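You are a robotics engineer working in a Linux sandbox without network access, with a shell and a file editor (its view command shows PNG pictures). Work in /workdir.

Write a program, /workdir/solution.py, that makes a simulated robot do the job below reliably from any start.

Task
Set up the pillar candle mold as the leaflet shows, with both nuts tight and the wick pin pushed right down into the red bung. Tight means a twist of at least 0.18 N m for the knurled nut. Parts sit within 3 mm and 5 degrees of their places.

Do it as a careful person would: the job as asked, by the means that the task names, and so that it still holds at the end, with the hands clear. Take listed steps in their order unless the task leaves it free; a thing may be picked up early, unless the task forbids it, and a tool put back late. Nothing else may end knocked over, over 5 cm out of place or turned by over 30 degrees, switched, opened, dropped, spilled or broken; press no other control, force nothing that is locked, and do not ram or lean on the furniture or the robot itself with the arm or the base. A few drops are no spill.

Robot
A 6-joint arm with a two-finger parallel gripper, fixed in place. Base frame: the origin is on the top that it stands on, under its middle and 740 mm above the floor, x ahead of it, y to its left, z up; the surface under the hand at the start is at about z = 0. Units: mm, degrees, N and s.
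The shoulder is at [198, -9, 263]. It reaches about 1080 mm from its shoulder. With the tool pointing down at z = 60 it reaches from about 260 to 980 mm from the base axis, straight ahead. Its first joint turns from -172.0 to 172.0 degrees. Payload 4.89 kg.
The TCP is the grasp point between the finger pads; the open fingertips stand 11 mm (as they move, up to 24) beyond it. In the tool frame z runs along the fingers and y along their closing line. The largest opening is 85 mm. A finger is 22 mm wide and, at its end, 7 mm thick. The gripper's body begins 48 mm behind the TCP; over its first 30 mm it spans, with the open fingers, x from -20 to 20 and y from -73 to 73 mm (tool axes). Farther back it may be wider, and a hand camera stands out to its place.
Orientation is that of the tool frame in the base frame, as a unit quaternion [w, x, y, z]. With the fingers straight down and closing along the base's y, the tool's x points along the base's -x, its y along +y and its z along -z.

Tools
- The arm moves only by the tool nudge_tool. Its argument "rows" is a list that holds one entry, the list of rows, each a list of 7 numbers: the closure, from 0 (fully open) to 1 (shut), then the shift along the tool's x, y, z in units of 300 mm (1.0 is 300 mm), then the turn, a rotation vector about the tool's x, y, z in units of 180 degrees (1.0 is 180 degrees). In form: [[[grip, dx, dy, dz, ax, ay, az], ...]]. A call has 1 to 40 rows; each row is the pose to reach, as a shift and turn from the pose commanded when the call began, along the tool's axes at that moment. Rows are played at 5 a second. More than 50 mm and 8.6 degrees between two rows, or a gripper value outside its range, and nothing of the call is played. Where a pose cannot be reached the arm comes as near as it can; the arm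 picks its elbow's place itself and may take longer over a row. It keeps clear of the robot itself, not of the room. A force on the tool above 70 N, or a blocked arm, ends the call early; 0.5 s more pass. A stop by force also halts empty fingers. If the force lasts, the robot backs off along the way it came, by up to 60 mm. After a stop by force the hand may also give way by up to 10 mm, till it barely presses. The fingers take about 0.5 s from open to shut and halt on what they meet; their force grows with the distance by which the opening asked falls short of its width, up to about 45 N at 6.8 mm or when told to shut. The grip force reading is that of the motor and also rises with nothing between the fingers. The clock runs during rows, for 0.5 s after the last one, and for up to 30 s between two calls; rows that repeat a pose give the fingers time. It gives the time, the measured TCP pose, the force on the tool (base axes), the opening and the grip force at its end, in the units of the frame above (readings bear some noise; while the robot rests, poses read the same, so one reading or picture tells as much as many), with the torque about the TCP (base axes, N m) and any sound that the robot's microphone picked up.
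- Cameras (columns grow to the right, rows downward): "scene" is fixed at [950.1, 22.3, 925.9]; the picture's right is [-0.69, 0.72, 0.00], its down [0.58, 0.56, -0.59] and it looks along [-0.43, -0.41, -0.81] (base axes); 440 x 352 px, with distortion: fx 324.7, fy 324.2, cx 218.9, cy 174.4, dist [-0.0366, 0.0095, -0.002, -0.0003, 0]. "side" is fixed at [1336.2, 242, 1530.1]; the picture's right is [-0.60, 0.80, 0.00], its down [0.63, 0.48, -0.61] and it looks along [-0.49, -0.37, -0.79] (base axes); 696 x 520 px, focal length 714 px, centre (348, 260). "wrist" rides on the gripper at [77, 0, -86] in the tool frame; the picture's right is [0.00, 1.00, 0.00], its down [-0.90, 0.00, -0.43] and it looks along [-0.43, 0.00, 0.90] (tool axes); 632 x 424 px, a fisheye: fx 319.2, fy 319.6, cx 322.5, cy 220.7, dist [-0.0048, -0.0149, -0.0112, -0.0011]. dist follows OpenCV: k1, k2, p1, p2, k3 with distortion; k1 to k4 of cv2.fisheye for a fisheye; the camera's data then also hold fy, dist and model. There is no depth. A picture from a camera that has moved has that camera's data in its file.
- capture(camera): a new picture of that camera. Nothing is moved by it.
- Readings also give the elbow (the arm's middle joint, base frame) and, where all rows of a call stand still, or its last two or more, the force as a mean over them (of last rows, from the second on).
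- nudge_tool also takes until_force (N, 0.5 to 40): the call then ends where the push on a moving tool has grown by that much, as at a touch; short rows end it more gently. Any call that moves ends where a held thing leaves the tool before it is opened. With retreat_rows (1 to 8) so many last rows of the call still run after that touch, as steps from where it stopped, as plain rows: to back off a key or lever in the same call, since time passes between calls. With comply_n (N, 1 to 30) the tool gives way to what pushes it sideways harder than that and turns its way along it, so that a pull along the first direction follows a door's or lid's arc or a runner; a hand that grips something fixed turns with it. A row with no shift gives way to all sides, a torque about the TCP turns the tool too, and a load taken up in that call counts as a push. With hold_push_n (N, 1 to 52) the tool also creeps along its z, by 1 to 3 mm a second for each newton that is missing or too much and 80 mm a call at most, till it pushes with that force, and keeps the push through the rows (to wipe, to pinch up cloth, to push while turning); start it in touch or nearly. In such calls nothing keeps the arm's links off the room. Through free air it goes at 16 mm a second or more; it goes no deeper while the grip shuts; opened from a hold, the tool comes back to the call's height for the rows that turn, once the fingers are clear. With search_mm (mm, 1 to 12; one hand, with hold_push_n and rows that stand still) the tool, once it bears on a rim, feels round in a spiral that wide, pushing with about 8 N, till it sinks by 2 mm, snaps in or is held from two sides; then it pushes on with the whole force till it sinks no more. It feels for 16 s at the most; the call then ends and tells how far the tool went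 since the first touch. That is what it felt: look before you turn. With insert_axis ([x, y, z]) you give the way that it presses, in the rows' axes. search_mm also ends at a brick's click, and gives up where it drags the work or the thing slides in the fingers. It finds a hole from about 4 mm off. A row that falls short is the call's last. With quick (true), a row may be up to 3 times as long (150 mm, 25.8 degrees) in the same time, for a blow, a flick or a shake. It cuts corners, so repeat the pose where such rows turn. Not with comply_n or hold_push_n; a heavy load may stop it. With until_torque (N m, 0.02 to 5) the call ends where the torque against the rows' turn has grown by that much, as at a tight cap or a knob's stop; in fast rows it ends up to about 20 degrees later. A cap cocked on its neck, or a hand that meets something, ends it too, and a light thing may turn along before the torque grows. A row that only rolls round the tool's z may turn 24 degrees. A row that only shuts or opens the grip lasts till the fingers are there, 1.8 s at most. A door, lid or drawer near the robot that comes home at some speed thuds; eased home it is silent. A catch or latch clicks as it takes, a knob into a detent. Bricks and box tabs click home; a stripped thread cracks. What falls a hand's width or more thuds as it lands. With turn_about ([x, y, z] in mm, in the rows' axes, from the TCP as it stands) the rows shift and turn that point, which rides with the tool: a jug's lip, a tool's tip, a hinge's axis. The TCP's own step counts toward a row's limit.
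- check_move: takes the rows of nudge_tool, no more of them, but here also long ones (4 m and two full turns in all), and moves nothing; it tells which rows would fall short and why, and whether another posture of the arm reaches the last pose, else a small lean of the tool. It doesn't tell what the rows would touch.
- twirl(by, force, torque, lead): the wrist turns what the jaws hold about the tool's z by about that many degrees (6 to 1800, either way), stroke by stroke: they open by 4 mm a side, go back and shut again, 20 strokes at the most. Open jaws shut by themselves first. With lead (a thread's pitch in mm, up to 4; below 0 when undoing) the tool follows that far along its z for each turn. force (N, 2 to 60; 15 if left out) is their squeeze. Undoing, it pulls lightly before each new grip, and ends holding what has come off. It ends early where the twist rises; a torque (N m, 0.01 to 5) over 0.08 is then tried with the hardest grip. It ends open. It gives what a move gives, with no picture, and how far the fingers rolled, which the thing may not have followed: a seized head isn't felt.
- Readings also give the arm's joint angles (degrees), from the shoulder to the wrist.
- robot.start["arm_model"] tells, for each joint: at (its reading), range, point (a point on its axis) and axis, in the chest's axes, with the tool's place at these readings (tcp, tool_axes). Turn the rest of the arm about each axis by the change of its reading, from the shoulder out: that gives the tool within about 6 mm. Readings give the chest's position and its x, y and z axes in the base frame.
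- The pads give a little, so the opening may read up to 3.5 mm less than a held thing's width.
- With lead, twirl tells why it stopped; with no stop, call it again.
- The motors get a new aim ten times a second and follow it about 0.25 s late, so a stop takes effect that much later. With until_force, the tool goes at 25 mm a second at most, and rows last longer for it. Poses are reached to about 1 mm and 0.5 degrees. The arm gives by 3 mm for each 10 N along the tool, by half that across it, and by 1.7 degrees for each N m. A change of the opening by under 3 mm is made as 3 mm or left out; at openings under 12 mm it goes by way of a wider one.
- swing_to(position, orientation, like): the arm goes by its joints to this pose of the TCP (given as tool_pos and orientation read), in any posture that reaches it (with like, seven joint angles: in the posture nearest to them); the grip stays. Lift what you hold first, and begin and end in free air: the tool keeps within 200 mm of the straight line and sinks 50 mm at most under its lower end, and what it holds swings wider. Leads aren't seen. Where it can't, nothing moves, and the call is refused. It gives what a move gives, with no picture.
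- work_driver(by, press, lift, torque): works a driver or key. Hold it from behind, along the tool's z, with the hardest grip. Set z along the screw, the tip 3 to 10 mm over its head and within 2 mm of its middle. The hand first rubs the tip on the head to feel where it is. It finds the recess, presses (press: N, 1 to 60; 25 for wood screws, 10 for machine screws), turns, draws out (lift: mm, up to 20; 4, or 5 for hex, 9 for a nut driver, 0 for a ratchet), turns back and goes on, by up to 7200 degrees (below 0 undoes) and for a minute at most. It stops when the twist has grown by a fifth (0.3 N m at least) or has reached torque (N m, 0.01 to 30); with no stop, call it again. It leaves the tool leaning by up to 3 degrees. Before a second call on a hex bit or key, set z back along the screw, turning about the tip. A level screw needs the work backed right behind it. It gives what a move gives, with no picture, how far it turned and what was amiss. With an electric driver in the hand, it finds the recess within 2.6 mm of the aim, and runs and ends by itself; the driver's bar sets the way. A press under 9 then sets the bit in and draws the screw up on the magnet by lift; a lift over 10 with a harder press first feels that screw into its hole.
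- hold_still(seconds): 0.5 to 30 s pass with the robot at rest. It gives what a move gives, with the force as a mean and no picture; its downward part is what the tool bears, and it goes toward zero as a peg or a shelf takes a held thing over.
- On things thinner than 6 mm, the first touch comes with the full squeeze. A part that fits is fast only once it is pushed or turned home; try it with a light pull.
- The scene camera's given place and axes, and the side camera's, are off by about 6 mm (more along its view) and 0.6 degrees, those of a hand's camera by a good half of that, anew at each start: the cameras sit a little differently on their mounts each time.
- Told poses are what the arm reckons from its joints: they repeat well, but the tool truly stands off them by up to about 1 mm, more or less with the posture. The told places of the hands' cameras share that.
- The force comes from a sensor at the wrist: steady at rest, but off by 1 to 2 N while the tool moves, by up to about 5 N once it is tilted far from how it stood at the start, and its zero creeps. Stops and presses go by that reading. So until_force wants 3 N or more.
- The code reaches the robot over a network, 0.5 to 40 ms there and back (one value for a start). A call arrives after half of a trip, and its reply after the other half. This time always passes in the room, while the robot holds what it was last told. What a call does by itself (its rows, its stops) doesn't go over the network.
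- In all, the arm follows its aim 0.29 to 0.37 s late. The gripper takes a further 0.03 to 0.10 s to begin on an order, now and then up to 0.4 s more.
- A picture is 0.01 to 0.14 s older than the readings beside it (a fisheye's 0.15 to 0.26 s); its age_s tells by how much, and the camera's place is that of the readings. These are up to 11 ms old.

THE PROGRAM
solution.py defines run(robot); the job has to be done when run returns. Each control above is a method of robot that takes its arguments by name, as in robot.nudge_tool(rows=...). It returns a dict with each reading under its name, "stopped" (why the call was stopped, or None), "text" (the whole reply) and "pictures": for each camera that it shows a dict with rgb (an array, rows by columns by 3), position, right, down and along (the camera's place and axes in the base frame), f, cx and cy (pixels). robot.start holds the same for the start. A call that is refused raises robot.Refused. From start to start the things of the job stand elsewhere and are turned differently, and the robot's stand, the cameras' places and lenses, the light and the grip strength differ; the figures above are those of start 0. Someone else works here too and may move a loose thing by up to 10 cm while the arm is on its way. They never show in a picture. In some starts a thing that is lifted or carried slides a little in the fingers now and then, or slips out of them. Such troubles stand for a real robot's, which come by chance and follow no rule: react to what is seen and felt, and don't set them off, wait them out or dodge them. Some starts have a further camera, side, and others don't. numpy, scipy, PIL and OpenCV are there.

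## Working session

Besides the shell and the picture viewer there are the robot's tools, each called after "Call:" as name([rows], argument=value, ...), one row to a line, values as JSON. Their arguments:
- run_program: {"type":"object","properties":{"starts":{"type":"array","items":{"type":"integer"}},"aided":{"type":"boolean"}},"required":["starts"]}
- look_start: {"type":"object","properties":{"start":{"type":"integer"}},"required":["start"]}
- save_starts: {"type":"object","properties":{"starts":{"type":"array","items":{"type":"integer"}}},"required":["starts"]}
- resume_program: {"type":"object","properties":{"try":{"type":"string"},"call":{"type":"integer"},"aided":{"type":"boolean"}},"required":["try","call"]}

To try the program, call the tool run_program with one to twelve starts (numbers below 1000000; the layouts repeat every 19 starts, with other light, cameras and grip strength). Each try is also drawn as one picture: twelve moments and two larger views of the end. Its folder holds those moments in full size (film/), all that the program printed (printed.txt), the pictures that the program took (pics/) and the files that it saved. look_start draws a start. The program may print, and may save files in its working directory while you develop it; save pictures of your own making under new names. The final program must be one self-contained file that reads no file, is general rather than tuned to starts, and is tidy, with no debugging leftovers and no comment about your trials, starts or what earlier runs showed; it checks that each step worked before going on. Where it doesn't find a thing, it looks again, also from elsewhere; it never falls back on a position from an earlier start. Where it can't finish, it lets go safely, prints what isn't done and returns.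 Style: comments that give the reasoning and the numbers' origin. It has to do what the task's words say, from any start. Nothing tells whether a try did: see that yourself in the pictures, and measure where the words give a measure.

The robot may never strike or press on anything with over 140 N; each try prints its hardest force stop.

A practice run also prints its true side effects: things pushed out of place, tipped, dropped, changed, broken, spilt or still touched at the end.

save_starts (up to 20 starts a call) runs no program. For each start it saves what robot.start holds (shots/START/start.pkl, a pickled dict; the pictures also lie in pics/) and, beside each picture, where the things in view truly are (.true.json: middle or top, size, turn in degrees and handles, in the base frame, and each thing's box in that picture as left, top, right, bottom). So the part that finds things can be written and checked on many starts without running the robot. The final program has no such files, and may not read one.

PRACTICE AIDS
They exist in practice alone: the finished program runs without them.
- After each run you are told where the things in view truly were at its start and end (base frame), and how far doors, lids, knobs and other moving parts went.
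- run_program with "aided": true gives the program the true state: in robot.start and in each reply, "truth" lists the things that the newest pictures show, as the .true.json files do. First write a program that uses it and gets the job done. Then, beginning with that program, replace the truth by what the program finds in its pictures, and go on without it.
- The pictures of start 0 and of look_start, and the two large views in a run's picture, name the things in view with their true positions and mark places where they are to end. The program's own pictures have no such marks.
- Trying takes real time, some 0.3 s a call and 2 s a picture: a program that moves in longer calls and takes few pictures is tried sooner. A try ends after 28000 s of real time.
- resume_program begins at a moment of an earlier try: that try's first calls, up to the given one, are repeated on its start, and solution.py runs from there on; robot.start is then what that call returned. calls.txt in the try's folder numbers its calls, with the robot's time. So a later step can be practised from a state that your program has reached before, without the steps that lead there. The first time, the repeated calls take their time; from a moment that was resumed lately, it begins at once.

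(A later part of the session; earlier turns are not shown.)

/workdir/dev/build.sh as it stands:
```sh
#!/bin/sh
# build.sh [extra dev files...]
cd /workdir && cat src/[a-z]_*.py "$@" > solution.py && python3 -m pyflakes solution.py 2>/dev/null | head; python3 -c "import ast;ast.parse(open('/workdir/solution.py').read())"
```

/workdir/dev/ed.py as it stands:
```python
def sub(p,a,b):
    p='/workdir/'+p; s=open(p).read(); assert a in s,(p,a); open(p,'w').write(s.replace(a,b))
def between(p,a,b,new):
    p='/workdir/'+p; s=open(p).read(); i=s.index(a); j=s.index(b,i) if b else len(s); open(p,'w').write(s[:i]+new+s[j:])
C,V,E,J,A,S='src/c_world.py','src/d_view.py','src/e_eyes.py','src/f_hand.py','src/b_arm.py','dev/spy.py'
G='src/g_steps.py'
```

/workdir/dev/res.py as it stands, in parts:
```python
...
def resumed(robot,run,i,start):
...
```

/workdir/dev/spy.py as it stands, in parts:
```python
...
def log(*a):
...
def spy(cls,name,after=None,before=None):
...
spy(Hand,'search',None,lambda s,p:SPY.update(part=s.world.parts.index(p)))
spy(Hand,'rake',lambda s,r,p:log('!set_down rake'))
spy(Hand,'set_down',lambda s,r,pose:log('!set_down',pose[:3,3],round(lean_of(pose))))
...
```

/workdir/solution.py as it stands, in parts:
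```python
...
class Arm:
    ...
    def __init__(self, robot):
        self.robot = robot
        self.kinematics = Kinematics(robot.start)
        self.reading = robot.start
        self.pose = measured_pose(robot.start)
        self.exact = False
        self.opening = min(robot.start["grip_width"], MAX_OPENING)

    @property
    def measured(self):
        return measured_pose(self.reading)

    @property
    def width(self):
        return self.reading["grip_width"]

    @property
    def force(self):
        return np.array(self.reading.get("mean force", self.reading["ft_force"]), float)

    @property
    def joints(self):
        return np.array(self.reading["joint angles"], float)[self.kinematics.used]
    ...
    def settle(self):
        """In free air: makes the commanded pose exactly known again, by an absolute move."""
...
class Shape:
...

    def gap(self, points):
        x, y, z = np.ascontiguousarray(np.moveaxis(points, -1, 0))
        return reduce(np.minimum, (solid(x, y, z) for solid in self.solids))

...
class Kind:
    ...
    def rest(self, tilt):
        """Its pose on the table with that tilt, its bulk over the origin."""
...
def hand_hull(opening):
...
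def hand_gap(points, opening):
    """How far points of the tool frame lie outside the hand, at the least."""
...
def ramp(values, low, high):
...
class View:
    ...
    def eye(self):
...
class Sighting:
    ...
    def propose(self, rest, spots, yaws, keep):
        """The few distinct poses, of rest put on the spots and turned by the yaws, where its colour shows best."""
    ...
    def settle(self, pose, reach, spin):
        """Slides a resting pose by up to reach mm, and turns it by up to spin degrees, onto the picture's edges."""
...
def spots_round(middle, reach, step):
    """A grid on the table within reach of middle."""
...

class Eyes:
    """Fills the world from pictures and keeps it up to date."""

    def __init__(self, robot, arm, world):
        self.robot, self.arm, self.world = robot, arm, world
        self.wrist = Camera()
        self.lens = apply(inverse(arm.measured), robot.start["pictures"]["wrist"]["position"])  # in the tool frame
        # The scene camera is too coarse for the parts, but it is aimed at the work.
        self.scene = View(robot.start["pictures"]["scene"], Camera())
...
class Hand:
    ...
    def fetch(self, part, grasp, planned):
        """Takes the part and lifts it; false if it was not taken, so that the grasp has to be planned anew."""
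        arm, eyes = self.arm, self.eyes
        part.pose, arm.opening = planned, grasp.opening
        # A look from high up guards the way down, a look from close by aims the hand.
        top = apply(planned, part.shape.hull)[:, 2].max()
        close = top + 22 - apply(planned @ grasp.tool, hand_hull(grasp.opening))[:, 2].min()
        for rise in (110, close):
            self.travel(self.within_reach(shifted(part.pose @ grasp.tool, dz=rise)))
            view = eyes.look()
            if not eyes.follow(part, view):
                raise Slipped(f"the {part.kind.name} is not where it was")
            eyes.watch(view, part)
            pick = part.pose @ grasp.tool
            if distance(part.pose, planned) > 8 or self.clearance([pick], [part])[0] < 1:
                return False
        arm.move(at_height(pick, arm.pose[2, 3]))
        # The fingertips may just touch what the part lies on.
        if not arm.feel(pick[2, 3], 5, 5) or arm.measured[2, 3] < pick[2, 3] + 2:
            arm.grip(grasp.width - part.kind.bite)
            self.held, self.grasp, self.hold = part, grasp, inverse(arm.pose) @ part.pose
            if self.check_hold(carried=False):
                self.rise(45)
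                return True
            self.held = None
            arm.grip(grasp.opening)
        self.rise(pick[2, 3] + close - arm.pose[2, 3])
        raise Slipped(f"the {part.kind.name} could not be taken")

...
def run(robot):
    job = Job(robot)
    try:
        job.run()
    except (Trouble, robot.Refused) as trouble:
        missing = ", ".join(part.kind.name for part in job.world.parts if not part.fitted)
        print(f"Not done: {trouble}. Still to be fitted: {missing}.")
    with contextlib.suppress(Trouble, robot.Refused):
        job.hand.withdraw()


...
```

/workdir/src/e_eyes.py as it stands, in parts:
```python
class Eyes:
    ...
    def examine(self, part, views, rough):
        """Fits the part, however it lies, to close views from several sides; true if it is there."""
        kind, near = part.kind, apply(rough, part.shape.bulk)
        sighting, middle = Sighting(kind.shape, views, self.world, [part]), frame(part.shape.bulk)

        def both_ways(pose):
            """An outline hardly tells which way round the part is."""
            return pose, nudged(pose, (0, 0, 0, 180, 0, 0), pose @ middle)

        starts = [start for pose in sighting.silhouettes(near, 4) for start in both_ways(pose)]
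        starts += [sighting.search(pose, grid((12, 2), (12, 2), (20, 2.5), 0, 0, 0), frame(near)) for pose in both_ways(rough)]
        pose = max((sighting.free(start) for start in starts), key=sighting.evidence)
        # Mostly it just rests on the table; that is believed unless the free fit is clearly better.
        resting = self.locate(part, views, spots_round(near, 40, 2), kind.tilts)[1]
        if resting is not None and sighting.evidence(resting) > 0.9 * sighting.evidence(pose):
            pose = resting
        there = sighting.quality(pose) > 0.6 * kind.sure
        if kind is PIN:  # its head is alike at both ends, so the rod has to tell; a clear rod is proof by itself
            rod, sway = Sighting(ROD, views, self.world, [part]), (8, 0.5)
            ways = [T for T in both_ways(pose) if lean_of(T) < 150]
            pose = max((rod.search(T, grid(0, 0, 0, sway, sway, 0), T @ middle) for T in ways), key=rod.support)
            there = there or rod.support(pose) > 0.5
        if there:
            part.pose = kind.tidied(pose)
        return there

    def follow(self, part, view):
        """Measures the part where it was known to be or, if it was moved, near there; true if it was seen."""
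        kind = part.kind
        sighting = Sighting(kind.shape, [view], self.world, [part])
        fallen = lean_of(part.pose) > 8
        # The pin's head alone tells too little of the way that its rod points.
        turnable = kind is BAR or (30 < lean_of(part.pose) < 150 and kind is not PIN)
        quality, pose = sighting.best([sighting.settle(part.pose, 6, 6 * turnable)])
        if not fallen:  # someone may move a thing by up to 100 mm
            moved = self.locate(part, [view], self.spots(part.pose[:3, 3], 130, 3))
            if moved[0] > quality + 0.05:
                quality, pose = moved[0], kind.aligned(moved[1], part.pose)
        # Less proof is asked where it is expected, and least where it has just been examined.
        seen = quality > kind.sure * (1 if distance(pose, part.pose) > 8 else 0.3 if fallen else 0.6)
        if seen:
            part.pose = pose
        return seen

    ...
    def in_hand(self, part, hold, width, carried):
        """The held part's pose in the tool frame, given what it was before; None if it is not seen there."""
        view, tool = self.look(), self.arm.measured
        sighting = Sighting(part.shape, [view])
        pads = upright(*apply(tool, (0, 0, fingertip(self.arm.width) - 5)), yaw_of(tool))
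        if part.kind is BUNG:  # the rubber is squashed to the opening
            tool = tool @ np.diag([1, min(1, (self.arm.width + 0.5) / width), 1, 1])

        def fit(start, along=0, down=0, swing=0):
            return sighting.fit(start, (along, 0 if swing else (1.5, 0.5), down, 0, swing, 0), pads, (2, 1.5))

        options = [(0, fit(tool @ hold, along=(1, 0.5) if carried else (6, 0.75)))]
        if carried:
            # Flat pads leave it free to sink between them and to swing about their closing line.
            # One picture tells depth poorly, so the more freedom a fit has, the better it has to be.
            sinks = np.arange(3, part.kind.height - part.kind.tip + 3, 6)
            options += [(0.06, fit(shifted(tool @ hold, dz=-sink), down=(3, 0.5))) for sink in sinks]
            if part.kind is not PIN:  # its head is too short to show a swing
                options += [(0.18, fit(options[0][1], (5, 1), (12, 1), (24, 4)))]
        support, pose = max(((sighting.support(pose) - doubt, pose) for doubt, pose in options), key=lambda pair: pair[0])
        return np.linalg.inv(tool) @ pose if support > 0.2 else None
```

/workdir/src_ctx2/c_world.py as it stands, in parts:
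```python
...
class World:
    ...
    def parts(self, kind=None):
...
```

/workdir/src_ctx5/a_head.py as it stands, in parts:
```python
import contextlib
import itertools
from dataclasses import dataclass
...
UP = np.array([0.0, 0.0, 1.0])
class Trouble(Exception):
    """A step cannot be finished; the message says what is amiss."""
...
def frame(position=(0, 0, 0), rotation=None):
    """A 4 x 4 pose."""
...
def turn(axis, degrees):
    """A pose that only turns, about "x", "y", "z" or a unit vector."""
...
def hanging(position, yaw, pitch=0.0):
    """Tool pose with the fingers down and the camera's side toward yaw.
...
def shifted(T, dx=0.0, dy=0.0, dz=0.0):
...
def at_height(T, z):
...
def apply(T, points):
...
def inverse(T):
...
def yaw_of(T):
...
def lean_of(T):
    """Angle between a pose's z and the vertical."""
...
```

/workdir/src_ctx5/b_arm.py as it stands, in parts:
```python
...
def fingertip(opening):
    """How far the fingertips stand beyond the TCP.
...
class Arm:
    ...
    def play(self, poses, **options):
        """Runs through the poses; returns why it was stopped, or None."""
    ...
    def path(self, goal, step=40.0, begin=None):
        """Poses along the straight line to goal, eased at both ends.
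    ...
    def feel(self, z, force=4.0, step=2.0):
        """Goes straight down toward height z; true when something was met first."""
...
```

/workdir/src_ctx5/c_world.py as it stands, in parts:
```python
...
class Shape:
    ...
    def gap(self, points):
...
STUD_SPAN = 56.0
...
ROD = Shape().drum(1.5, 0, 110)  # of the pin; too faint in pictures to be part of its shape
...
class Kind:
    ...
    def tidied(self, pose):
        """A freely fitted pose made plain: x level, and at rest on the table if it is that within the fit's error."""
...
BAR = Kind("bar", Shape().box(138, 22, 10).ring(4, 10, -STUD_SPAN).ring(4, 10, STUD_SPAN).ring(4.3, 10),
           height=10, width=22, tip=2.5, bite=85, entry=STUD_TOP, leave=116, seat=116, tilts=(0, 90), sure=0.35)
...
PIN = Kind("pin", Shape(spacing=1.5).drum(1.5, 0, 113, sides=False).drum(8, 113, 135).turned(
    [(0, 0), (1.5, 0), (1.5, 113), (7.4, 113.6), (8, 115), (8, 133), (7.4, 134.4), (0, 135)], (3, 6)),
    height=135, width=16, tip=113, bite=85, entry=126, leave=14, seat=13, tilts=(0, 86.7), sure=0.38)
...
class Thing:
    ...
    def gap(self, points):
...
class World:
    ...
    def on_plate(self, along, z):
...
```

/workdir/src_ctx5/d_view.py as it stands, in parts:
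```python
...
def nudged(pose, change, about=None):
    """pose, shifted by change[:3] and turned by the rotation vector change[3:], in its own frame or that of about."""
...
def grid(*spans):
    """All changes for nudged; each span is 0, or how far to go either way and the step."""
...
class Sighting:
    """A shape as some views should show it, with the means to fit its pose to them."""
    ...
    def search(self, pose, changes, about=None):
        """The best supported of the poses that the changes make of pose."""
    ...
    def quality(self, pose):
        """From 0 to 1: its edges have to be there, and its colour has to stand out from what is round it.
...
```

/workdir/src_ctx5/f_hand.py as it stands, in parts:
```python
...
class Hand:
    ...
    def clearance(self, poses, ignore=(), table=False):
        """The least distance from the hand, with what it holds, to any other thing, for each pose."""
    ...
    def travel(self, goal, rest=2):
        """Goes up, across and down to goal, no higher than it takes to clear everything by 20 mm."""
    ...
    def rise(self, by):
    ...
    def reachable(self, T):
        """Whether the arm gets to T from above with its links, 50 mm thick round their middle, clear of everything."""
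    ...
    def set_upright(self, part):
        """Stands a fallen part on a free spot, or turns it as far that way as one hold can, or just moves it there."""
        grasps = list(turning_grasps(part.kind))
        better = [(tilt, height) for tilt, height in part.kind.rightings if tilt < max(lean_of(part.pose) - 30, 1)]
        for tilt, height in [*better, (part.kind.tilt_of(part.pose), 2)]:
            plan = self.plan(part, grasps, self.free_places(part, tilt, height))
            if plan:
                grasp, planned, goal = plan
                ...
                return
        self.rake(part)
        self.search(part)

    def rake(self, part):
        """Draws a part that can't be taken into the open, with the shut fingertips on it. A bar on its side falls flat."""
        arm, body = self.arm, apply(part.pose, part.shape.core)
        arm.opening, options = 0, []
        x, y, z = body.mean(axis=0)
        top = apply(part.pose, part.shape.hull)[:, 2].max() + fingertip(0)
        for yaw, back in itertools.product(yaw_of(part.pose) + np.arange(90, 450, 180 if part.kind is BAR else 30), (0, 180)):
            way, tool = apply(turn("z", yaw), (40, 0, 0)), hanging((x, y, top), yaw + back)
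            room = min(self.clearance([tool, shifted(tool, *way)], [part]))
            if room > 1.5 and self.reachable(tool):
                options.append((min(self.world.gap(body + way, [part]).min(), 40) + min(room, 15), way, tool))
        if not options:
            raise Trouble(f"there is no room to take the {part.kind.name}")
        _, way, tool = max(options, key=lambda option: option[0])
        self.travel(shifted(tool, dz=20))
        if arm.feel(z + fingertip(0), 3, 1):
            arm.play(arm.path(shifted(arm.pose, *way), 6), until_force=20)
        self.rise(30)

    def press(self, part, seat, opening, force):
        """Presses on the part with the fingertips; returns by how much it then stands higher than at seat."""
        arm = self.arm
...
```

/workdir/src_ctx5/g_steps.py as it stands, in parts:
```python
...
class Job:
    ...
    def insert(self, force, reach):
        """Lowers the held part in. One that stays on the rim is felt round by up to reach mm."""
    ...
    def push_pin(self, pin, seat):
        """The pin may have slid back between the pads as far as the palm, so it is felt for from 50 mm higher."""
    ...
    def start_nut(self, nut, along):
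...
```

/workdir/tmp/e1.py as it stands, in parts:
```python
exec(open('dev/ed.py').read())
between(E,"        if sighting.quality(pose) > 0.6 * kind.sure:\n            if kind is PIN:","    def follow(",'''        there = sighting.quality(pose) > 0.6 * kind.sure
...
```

```bash
cd /workdir; cat > tmp/e2.py <<'EOF'
exec(open('dev/ed.py').read())
sub(E,"""        return np.linalg.inv(tool) @ pose if support > 0.2 else None
""","""        hold = np.linalg.inv(tool) @ pose
        hold[1, 3] = 0  # the pads centre it better than the picture can tell
        return hold if support > 0.2 else None
""")
between(E,"        there = sighting.quality(pose) > 0.6 * kind.sure","    def follow(",'''        there = sighting.quality(pose) > 0.6 * kind.sure
        if kind is PIN:
            support, pose = self.point_rod(part, views, both_ways(pose))
            there = there or support > 0.5
        if there:
            part.pose = kind.tidied(pose)
        return there

    def point_rod(self, pin, views, poses):
        """The pin's head hardly tells which way its rod points. Returns the rod's support and the better pose."""
        rod, middle, sway = Sighting(ROD, views, self.world, [pin]), frame(PIN.shape.bulk), (8, 0.5)
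        head = apply(poses[0], PIN.shape.bulk)
        x, y, z = head - self.world.on_plate(0, BAR.seat + BAR.height / 2)[:3, 3]
        if np.hypot(x, y) < 0.2 * z:  # it stands in the bar, so the rod runs through the hole
            pose = nudged(frame(head), (0, 0, 0, *np.degrees([-y / z, x / z, 0]))) @ inverse(middle)
        else:  # it cannot stand on its head
            ways = [rod.search(T, grid(0, 0, 0, sway, sway, 0), T @ middle) for T in poses if lean_of(T) < 150]
            pose = max(ways, key=rod.support)
        return rod.support(pose), pose

''')
between(J,"    def rake(self, part):","        self.travel(shifted(tool, dz=20))",'''    def rake(self, part):
        """Draws a part that can't be taken into the open, with the shut fingertips on it."""
        arm, body = self.arm, apply(part.pose, part.shape.core)
        arm.opening, options = 0, []
        x, y, z = body.mean(axis=0)
        top = apply(part.pose, part.shape.hull)[:, 2].max() + fingertip(0)
        # A bar on its side is drawn crosswise, so that it falls flat.
        step = 180 if part.kind is BAR and lean_of(part.pose) > 30 else 30
        for yaw, spin in itertools.product(yaw_of(part.pose) + np.arange(90, 450, step), range(0, 360, 45)):
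            way, tool = apply(turn("z", yaw), (40, 0, 0)), hanging((x, y, top), yaw + spin)
            room = min(self.clearance([tool, shifted(tool, *way)], [part]))
            if room > 1.5:
                options.append((min(self.world.gap(body + way, [part]).min(), 40) + min(room, 15), way, tool))
        for _, way, tool in sorted(options, key=lambda option: -option[0]):
            if self.reachable(tool):
                break
        else:
            raise Trouble(f"there is no room to take the {part.kind.name}")
''')
EOF
python3 tmp/e2.py
cat > tmp/r1.py <<'EOF'

def run(robot):
    job=resumed(robot,'032_start8',74,8); h=job.hand; bar=h.world.parts[3]
    h.search(bar)
    job.fit(bar, lambda: job.insert(6, 4), lambda seat: h.press(bar, seat, 0, 8))
EOF
dev/build.sh dev/spy.py dev/res.py tmp/r1.py; tail -5 runs/032_start8/calls.txt; grep -n -E " 136[3-4]\.[0-9] s" runs/032_start1/calls.txt
```

```text
375 530.6 s nudge_tool
376 530.7 s capture
377 536.4 s nudge_tool
378 536.4 s capture
379 541.3 s nudge_tool
```

Call:
resume_program(try="032_start8", call=378, aided=true)

```text
start 8: the program ran to its end; ended at 901 s after 143 calls; force stops 0; side effects: mold bridge was dropped, not set down; mold tube was dropped, not set down; picture: runs/036_start8/film.png
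truly, at the start (base frame, mm): silicone bung middle [738.0, -127.0, 9.0], turned 61.0 degrees; clear mold tube middle [513.0, -216.0, 45.0], turned -158.0 degrees; pouring collar middle [849.0, -133.0, 11.0], turned -50.0 degrees; clamp bar middle [307.0, -220.0, 5.0], turned -158.0 degrees; wick pin middle [351.0, -365.0, 73.0], turned 180.0 degrees; knurled nut middle [413.0, -233.0, 8.0], turned 105.0 degrees; knurled nut middle [244.0, -297.0, 8.0], turned 156.0 degrees; short cream pillar candle middle [-17.0, -602.0, 30.0], turned 165.0 degrees
truly, at the end (base frame, mm): silicone bung middle [550.0, -284.0, 17.0], turned -2.0 degrees; clear mold tube middle [550.0, -284.0, 57.0], turned -124.0 degrees; pouring collar middle [551.0, -285.0, 105.0], turned -71.0 degrees; clamp bar middle [550.0, -284.0, 121.0], turned -180.0 degrees; wick pin middle [351.0, -365.0, 73.0], turned 180.0 degrees; knurled nut middle [412.0, -231.0, 8.0], turned 103.0 degrees; knurled nut middle [244.0, -297.0, 8.0], turned 156.0 degrees; leaflet middle [669.0, -479.0, 133.0], turned 171.0 degrees
```

```bash
cd /workdir; cut -c1-170 runs/036_start8/log.txt
```

```text
 568 !examine bar True v4 q=0.84 rough [ 435.4 -251.6    5. ] 0 q 0.84 0.93 err[-0.9  0.7  0. ] tilt180/0 3.8s
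 593 !set_down rake
 626 !examine bar True v9 q=0.84 rough [ 435.3 -251.8    5. ] 0 q 0.84 0.93  4.1s
 651 !set_down rake
 685 !examine bar True v14 q=0.84 rough [ 435.3 -252.1    5. ] 0 q 0.84 0.93  3.8s
 702 !set_down rake
 728 !examine bar True v19 q=0.84 rough [ 434.8 -252.2    5. ] 0 q 0.84 0.93  4.1s
 753 !set_down rake
 787 !examine bar True v24 q=0.84 rough [ 434.  -253.1    5. ] 0 q 0.84 0.93 err[-1.  1.  0.] tilt180/0 4.4s
 787 plan bar (21.5, 30.0, 'lean', 25, 25) 0.2s
 800 follow bar True v25 q=0.75,0.75 moved 0.3 err[-0.7  1.1  0. ] tilt180/0
 800 follow pin True v25 q=0.34,0.29 moved 0.2 err[-0.4  0.1  0.5] tilt1/0
 803 follow bar True v26 q=0.73,0.73 moved 0.6 err[-0.3  1.5  0. ] tilt180/0
 816 !set_down rake
 848 !examine bar True v31 q=0.84 rough [ 433.3 -253.4    5. ] 0 q 0.84 0.93 err[-0.9  0.5  0. ] tilt180/0 4.1s
 848 plan bar (21.5, 30.0, 'lean', 25, 25) 0.4s
 861 follow bar True v32 q=0.75,0.75 moved 0.5 err[-0.4  0.4  0. ] tilt180/0
 861 follow pin True v32 q=0.33,0.00 moved 0.1 err[-0.4  0.1  0.5] tilt1/0
 864 follow bar True v33 q=0.73,0.73 moved 0.6 err[-0.   0.8  0. ] tilt180/0
 869 in_hand bar v34 q= w 22.10 d [-0.3 -0.   0.1] -0.00 err[-1.1  1.3  0.4] tilt180/0
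 873 in_hand bar v35 q= w 22.10 d [ 0.6  0.  -0.3] 0.00 err[-0.8  0.1  0.1] tilt180/0
 876 in_hand bar v36 q= w 22.10 d [-0.6  0.   0.3] 0.00 err[-1.2  0.2  0.8] tilt180/0
 880 lower bar True foot 138.83 
 884 grope foot 116.76 stopped in row 10: it sank and bears again, or is held from two sides;
 884 lower bar False foot 116.74 
 896 bear 8 from -0.25 to -0.25 [-1.6  1.9  7.9]  
 901 press bar over -0.35 v37 err[-0.6  1.   0. ] tilt180/0
```

```bash
cd /workdir; cat > tmp/e3.py <<'EOF'
exec(open('dev/ed.py').read())
between(J,"    def rake(self, part):","    def press(self",'''    def shove(self, part):
        """Gets a part that can't be taken into the open, with the shut fingertips.

        They push it from behind or, where they don't fit there, roll it from above."""
        arm, body, heights = self.arm, apply(part.pose, part.shape.core), apply(part.pose, part.shape.hull)[:, 2]
        arm.opening, options = 0, []
        top = np.r_[body.mean(axis=0)[:2], heights.max() + fingertip(0)]
        # A bar on its side falls flat when it is pushed crosswise above its middle.
        low, step = top - 0.4 * np.ptp(heights) * UP, 180 if part.kind is BAR and lean_of(part.pose) > 30 else 30
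        for yaw, spin in itertools.product(yaw_of(part.pose) + np.arange(90, 450, step), range(0, 360, 90)):
            way = apply(turn("z", yaw), (45, 0, 0))
            gain = min(self.world.gap(body + way, [part]).min(), 40)
            behind = [hanging(low - back * way, yaw + spin) for back in np.arange(0.25, 2.1, 0.07)]
            beside = itertools.compress(behind, self.clearance(behind, set(self.world.things) - {part}) > 2)
            for tool, trust in ((next(beside, behind[-1]), 1), (hanging(top, yaw + spin), 0.3)):
                room = self.clearance([shifted(tool, *(share * way)) for share in (0, 0.5, 1)], [part]).min()
                if room > 1.5:
                    options.append((trust * gain + min(room, 10) / 5, way, tool))
        for _, way, tool in sorted(options, key=lambda option: -option[0]):
            if self.reachable(tool):
                break
        else:
            raise Trouble(f"there is no room to take the {part.kind.name}")
        self.travel(at_height(tool, top[2] + 20))
        arm.feel(low[2], 3, 2)
        arm.play(arm.path(shifted(arm.pose, *way), 6), until_force=20)
        self.rise(top[2] + 20 - arm.pose[2, 3])

''')
sub(J,"self.rake(part)","self.shove(part)")
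sub(S,"spy(Hand,'rake',lambda s,r,p:log('!set_down rake'))","spy(Hand,'shove',lambda s,r,p:log('!set_down shove'))")
EOF
python3 tmp/e3.py;  dev/build.sh dev/spy.py dev/res.py tmp/r1.py; grep -n -E " 71[01]\.[0-9] s" runs/032_start12/calls.txt
```

```text
472:472 710.9 s nudge_tool
473:473 710.9 s capture
```

Call:
resume_program(try="032_start8", call=378, aided=true)

```text
start 8: the program ran to its end; ended at 660 s after 63 calls; force stops 0; side effects: mold bridge was dropped, not set down; mold tube was dropped, not set down; picture: runs/037_start8/film.png
truly, at the start (base frame, mm): silicone bung middle [738.0, -127.0, 9.0], turned 61.0 degrees; clear mold tube middle [513.0, -216.0, 45.0], turned -158.0 degrees; pouring collar middle [849.0, -133.0, 11.0], turned -50.0 degrees; clamp bar middle [307.0, -220.0, 5.0], turned -158.0 degrees; wick pin middle [351.0, -365.0, 73.0], turned 180.0 degrees; knurled nut middle [413.0, -233.0, 8.0], turned 105.0 degrees; knurled nut middle [244.0, -297.0, 8.0], turned 156.0 degrees; short cream pillar candle middle [-17.0, -602.0, 30.0], turned 165.0 degrees
truly, at the end (base frame, mm): silicone bung middle [550.0, -284.0, 17.0], turned -2.0 degrees; clear mold tube middle [550.0, -284.0, 57.0], turned -124.0 degrees; pouring collar middle [550.0, -285.0, 105.0], turned -71.0 degrees; clamp bar middle [550.0, -284.0, 121.0], turned -180.0 degrees; wick pin middle [351.0, -365.0, 73.0], turned 180.0 degrees; knurled nut middle [412.0, -231.0, 8.0], turned 103.0 degrees; knurled nut middle [244.0, -297.0, 8.0], turned 156.0 degrees; leaflet middle [669.0, -479.0, 133.0], turned 171.0 degrees
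```

```bash
cd /workdir; cut -c1-150 runs/037_start8/log.txt | head -6; cat > tmp/r1.py <<'EOF'

def run(robot):
    job=resumed(robot,'032_start12',105,12); h=job.hand; nut=h.world.parts[4]
    nut.pose=frame((530,-522,14))
    h.search(nut)
    job.start_nut(nut,-STUD_SPAN)
EOF
dev/build.sh dev/spy.py dev/res.py tmp/r1.py
```

```text
 568 !examine bar True v4 q=0.84 rough [ 435.5 -251.7    5. ] 0 q 0.84 0.93 err[-0.9  0.7  0. ] tilt180/0 4.1s
 582 !set_down shove
 611 !examine bar True v9 q=0.85 rough [ 471.5 -227.9    5. ] 0 q 0.85 0.94 err[-0.6  1.   0. ] tilt180/0 3.6s
 611 plan bar (18.5, 36.0, 'lean', 25, 25) 0.3s
 625 follow bar True v10 q=0.73,0.74 moved 0.1 err[-0.5  1.   0. ] tilt180/0
 627 follow bar True v11 q=0.73,0.74 moved 0.3 err[-0.4  1.2  0. ] tilt180/0
```

Call:
resume_program(try="032_start12", call=473, aided=true)

```text
start 12: the program ran to its end; ended at 1042 s after 273 calls; force stops 0; side effects: mold tube was dropped, not set down; mold nut was dropped, not set down; mold bridge was dropped, not set down; picture: runs/038_start12/film.png
truly, at the start (base frame, mm): silicone bung middle [797.0, -179.0, 9.0], turned 57.0 degrees; clear mold tube middle [908.0, -321.0, 45.0], turned 164.0 degrees; pouring collar middle [814.0, -384.0, 11.0], turned -100.0 degrees; clamp bar middle [496.0, -256.0, 5.0], turned -6.0 degrees; wick pin middle [401.0, -415.0, 73.0], turned 180.0 degrees; knurled nut middle [464.0, -366.0, 8.0], turned 24.0 degrees; knurled nut middle [384.0, -315.0, 8.0], turned 44.0 degrees; leaflet middle [574.0, -630.0, 133.0], turned 180.0 degrees
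truly, at the end (base frame, mm): silicone bung middle [601.0, -334.0, 17.0], turned 26.0 degrees; clear mold tube middle [601.0, -334.0, 57.0], turned -49.0 degrees; pouring collar middle [601.0, -334.0, 105.0], turned -101.0 degrees; clamp bar middle [600.0, -334.0, 121.0], turned 0.0 degrees; wick pin middle [401.0, -415.0, 73.0], turned 180.0 degrees; knurled nut middle [656.0, -334.0, 140.0], turned 169.0 degrees; knurled nut middle [384.0, -315.0, 8.0], turned 44.0 degrees; leaflet middle [574.0, -631.0, 133.0], turned 180.0 degrees
```

```bash
cd /workdir; cut -c1-150 runs/038_start12/log.txt | head -16; cat > tmp/r1.py <<'EOF'

def run(robot):
    job=resumed(robot,'032_start1',148,1); h=job.hand; pin=h.world.parts[6]
    h.search(pin)
    job.fit(pin, job.insert_pin, lambda seat: job.push_pin(pin, seat))
EOF
dev/build.sh dev/spy.py dev/res.py tmp/r1.py; grep -E " 136[0-9]\.[0-9] s" runs/032_start1/calls.txt
```

```text
 739 !examine nut True v4 q=0.45 rough [ 528.3 -522.9   13. ] 46 q 0.46 0.53 err[-0.3 -0.7  1. ] tilt90/90 2.4s
 754 !set_down shove
 779 !examine nut True v9 q=0.46 rough [ 529.5 -522.8   13. ] 46 q 0.46 0.53 err[-0.4 -1.5  1. ] tilt90/90 2.2s
 794 !set_down shove
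 820 !examine nut True v14 q=0.48 rough [ 528.  -522.6   13. ] 46 q 0.48 0.54 err[-0.3 -1.3  1. ] tilt90/90 2.3s
 834 !set_down shove
 860 !examine nut True v19 q=0.47 rough [ 528.1 -522.8   13. ] 46 q 0.47 0.54 err[-0.2 -1.5  1. ] tilt90/90 2.5s
 875 !set_down shove
 900 !examine nut True v24 q=0.48 rough [ 529.  -512.1   14. ] 90 q 0.48 0.56 err[-1.  -0.8  1. ] tilt90/90 2.4s
 900 plan nut (6.0, 40.0, 'lean', 5, 70) 1.0s
 910 follow nut True v25 q=0.43 moved 0.5 err[-0.7 -1.   1. ] tilt90/90
 912 follow nut True v26 q=0.54 moved 0.3 err[-1.  -1.3  1. ] tilt90/90
 917 RAISE fetch Slipped the nut could not be taken  None [ 534.4 -512.8   74.1]
 943 !examine nut True v31 q=0.47 rough [ 529.2 -512.1   14. ] 90 q 0.47 0.55 err[-1. -1.  1.] tilt90/90 2.4s
 943 plan nut (6.0, 40.0, 'lean', 5, 70) 0.9s
 953 follow nut True v32 q=0.42 moved 0.6 err[-0.6 -1.3  1. ] tilt90/90
938 1360.2 s nudge_tool
939 1361.8 s nudge_tool
940 1362.6 s nudge_tool
941 1362.6 s capture
942 1367.3 s nudge_tool
943 1367.3 s capture
```

Call:
resume_program(try="032_start1", call=941, aided=true)

```text
start 1: the program ran to its end; ended at 1463 s after 70 calls; force stops 0; side effects: mold nut was dropped, not set down; mold nut was dropped, not set down; mold bridge was dropped, not set down; picture: runs/039_start1/film.png
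truly, at the start (base frame, mm): silicone bung middle [699.0, -200.0, 9.0], turned -80.0 degrees; clear mold tube middle [640.0, -454.0, 45.0], turned 30.0 degrees; pouring collar middle [842.0, -253.0, 11.0], turned -167.0 degrees; clamp bar middle [470.0, -231.0, 5.0], turned 169.0 degrees; wick pin middle [401.0, -415.0, 73.0], turned 180.0 degrees; knurled nut middle [341.0, -375.0, 8.0], turned 70.0 degrees; knurled nut middle [333.0, -251.0, 8.0], turned 162.0 degrees
truly, at the end (base frame, mm): silicone bung middle [599.0, -333.0, 17.0], turned 38.0 degrees; clear mold tube middle [599.0, -333.0, 57.0], turned 170.0 degrees; pouring collar middle [599.0, -333.0, 105.0], turned 72.0 degrees; clamp bar middle [599.0, -333.0, 121.0], turned 180.0 degrees; wick pin middle [599.0, -334.0, 81.0], turned -164.0 degrees; knurled nut middle [544.0, -334.0, 134.0], turned -27.0 degrees; knurled nut middle [656.0, -334.0, 134.0], turned 60.0 degrees; leaflet middle [619.0, -622.0, 133.0], turned -180.0 degrees
```

```bash
cd /workdir; cut -c1-150 runs/039_start1/log.txt | head -24
```

```text
1389 !examine pin True v4 q=0.16 rough [ 602.4 -335.4  146.1] 0 q 0.39 0.81 err[ 2.3 -0.6 -1. ] tilt7/5 1.3s
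1389 plan pin (0.0, 30.0, 'lean', 5, 0) 0.5s
1396 follow pin True v5 q=0.52,0.56 moved 0.5 err[ 2.7 -0.9 -1. ] tilt7/5
1398 follow pin True v6 q=0.63,0.55 moved 0.3 err[ 2.6 -1.1 -1. ] tilt7/5
1403 in_hand pin v7 q= w 16.10 d [-0. -0.  0.] -0.00 err[-2.7 -0.3  0.7] tilt6/5
1406 in_hand pin v8 q= w 15.60 d [0.8 0.  0. ] -0.00 err[2.8 0.2 0.3] tilt3/0
1409 in_hand pin v9 q= w 15.60 d [-0.1  0.  -0. ] -0.00 err[2.5 1.  0.7] tilt3/0
1413 lower pin True foot 125.25 
1418 lower pin True foot 122.41 
1424 lower pin False foot 112.90 
1430 lower pin False foot 19.70 
1459 bear 51.00 from 6.95 to -0.75 [-2.6  3.3 51.6]  
1463 press pin over -0.35 v10 err[ 2.1  0.8 -0.5] tilt0/0
```

```bash
cd /workdir; dev/build.sh; python3 -m pyflakes --version; awk 'length>125{print FILENAME":"FNR": "length}' src/*.py | wc -l;  awk 'length>125{print FILENAME":"FNR": "$0}' src/*.py; python3 - <<'EOF'
import ast,re
s=open('/workdir/solution.py').read(); t=ast.parse(s)
names=[n.name for n in ast.walk(t) if isinstance(n,(ast.FunctionDef,ast.ClassDef))]+[x.id for n in t.body if isinstance(n,ast.Assign) for x in ast.walk(n.targets[0]) if isinstance(x,ast.Name)]+[a.asname or a.name for n in t.body if isinstance(n,(ast.Import,ast.ImportFrom)) for a in n.names]
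print([n for n in names if len(re.findall(r'\b'+n+r'\b',s))<2])
for f in ast.walk(t):
    if isinstance(f,ast.FunctionDef):
        loads={n.id for n in ast.walk(f) if isinstance(n,ast.Name) and isinstance(n.ctx,ast.Load)}
        stores={n.id for n in ast.walk(f) if isinstance(n,ast.Name) and isinstance(n.ctx,ast.Store)}|{a.arg for a in f.args.args}
        u=stores-loads-{'_','self'}
        if u: print(f.name,u)
EOF
```

```text
8
src/c_world.py:73:         self.core, self.halo = (np.concatenate([(self.points[::3] - middle) * scale + middle + [0, 2, 0] for scale in scales])
src/c_world.py:278:                     gaps = np.minimum(gaps, hand_gap(np.array([apply(inverse(T), spike) for T in tools]), opening).min(axis=1) - radius)
src/c_world.py:296:         outline = np.concatenate([np.linspace(a, b, 3, endpoint=False) for a, b in zip(corners, corners[1:])] + [corners[-1:]])
src/d_view.py:118:             return ramp(grey, 0.12, 0.32) * ramp(grey, 1.8, 1.4) * ramp(light, -0.6, -0.45) * (1 - 0.6 * ramp(light, 0.1, 0.3))
src/e_eyes.py:35:             for finer in sighting.propose(np.eye(4), spots_round(pose[:3, 3], 60, 8), yaw_of(pose) + np.arange(-15, 16, 3), 1):
src/e_eyes.py:78:             poses += [sighting.settle(pose, 6, 6 * (len(yaws) > 1)) for pose in sighting.propose(kind.rest(tilt), spots, yaws, 3)]
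src/e_eyes.py:104:         starts += [sighting.search(pose, grid((12, 2), (12, 2), (20, 2.5), 0, 0, 0), frame(near)) for pose in both_ways(rough)]
src/f_hand.py:348:         self.rise(max(apply(part.pose, part.shape.hull)[:, 2].max() + 15 - apply(arm.pose, hand_hull(arm.opening))[:, 2].min(), 5))
[]
python3.13: No module named pyflakes
```

```bash
cd /workdir; cat > tmp/e4.py <<'EOF'
exec(open('dev/ed.py').read())
H='src/a_head.py'
sub(H,"import contextlib\n",'''"""Sets up the pillar candle mold in the leaflet's order.

The red bung goes into the base plate, the clear tube onto the bung, the collar into the tube and the bar over
the two studs. Both knurled nuts are screwed tight, and the wick pin is pushed through the bar into the bung.

Everything is found by fitting the things' known shapes to the wrist camera's pictures. A part is measured again
just before it is taken and once more in the fingers; it is put in by feel, and its height is then felt to prove
that it sits. A part that was moved, has slipped or has fallen is looked for, stood up and taken anew.

Units are mm, degrees and N; poses are 4 x 4 matrices in the base frame."""

import contextlib
''')
sub(C,"""        self.core, self.halo = (np.concatenate([(self.points[::3] - middle) * scale + middle + [0, 2, 0] for scale in scales])
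                                for scales in ((0.93, 0.75, 0.2), (1.15,)))
""","""        rings = [(self.points[::3] - middle) * scale + middle + [0, 2, 0] for scale in (0.93, 0.75, 0.2, 1.15)]
        self.core, self.halo = np.concatenate(rings[:3]), rings[3]
""")
sub(C,"""                    gaps = np.minimum(gaps, hand_gap(np.array([apply(inverse(T), spike) for T in tools]), opening).min(axis=1) - radius)
""","""                    in_tool = np.array([apply(inverse(T), spike) for T in tools])
                    gaps = np.minimum(gaps, hand_gap(in_tool, opening).min(axis=1) - radius)
""")
sub(C,"""        outline = np.concatenate([np.linspace(a, b, 3, endpoint=False) for a, b in zip(corners, corners[1:])] + [corners[-1:]])
""","""        sides = [np.linspace(a, b, 3, endpoint=False) for a, b in zip(corners, corners[1:])]
        outline = np.concatenate([*sides, corners[-1:]])
""")
sub(V,"""            return ramp(grey, 0.12, 0.32) * ramp(grey, 1.8, 1.4) * ramp(light, -0.6, -0.45) * (1 - 0.6 * ramp(light, 0.1, 0.3))
""","""            hazy = ramp(grey, 0.12, 0.32) * ramp(grey, 1.8, 1.4)
            return hazy * ramp(light, -0.6, -0.45) * (1 - 0.6 * ramp(light, 0.1, 0.3))
""")
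sub(E,"""            for finer in sighting.propose(np.eye(4), spots_round(pose[:3, 3], 60, 8), yaw_of(pose) + np.arange(-15, 16, 3), 1):
                poses.append(sighting.settle(finer, 36, 6))
""","""            spots, yaws = spots_round(pose[:3, 3], 60, 8), yaw_of(pose) + np.arange(-15, 16, 3)
            poses += [sighting.settle(finer, 36, 6) for finer in sighting.propose(np.eye(4), spots, yaws, 1)]
""")
sub(E,"""            poses += [sighting.settle(pose, 6, 6 * (len(yaws) > 1)) for pose in sighting.propose(kind.rest(tilt), spots, yaws, 3)]
""","""            for pose in sighting.propose(kind.rest(tilt), spots, yaws, 3):
                poses.append(sighting.settle(pose, 6, 6 if len(yaws) > 1 else 0))
""")
sub(E,"""        starts += [sighting.search(pose, grid((12, 2), (12, 2), (20, 2.5), 0, 0, 0), frame(near)) for pose in both_ways(rough)]
""","""        shifts = grid((12, 2), (12, 2), (20, 2.5), 0, 0, 0)
        starts += [sighting.search(pose, shifts, frame(near)) for pose in both_ways(rough)]
""")
sub(J,"""        self.rise(max(apply(part.pose, part.shape.hull)[:, 2].max() + 15 - apply(arm.pose, hand_hull(arm.opening))[:, 2].min(), 5))
""","""        tips = apply(arm.pose, hand_hull(arm.opening))[:, 2].min()
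        self.rise(max(part.top + 15 - tips, 5))
""")
sub(J,"""        top = apply(planned, part.shape.hull)[:, 2].max()
        close = top + 22 -""","""        close = part.top + 22 -""")
sub(C,"""    def gap(self, points):
        return self.shape.gap(apply(inverse(self.pose), points))
""","""    @property
    def top(self):
        return apply(self.pose, self.shape.hull)[:, 2].max()

    def gap(self, points):
        return self.shape.gap(apply(inverse(self.pose), points))
""")
sub(E,"class Eyes:","# ---------------------------------------------------------------- finding things\n\nclass Eyes:")
EOF
python3 tmp/e4.py; dev/build.sh; grep -n -B3 "^# -------------" solution.py | grep -c "^[0-9]*-$"; grep -n -i -E "start [0-9]|trial|tried|run [0-9]|debug|print\(|open\(" solution.py; wc -l solution.py
```

```text
14
1813:        print(f"Not done: {trouble}. Still to be fitted: {missing}.")
1815 solution.py
```

```bash
cd /workdir; cat > tmp/e5.py <<'EOF'
exec(open('dev/ed.py').read())
sub(G,"    except (Trouble, robot.Refused) as trouble:\n","    except Exception as trouble:  # whatever went wrong, the hand has to end empty and clear\n")
EOF
python3 tmp/e5.py; dev/build.sh; tail -12 solution.py; cp solution.py tmp/final_a.py
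```

```text
            raise Trouble("a nut is stuck above the bar")


def run(robot):
    job = Job(robot)
    try:
        job.run()
    except Exception as trouble:  # whatever went wrong, the hand has to end empty and clear
        missing = ", ".join(part.kind.name for part in job.world.parts if not part.fitted)
        print(f"Not done: {trouble}. Still to be fitted: {missing}.")
    with contextlib.suppress(Trouble, robot.Refused):
        job.hand.withdraw()
```

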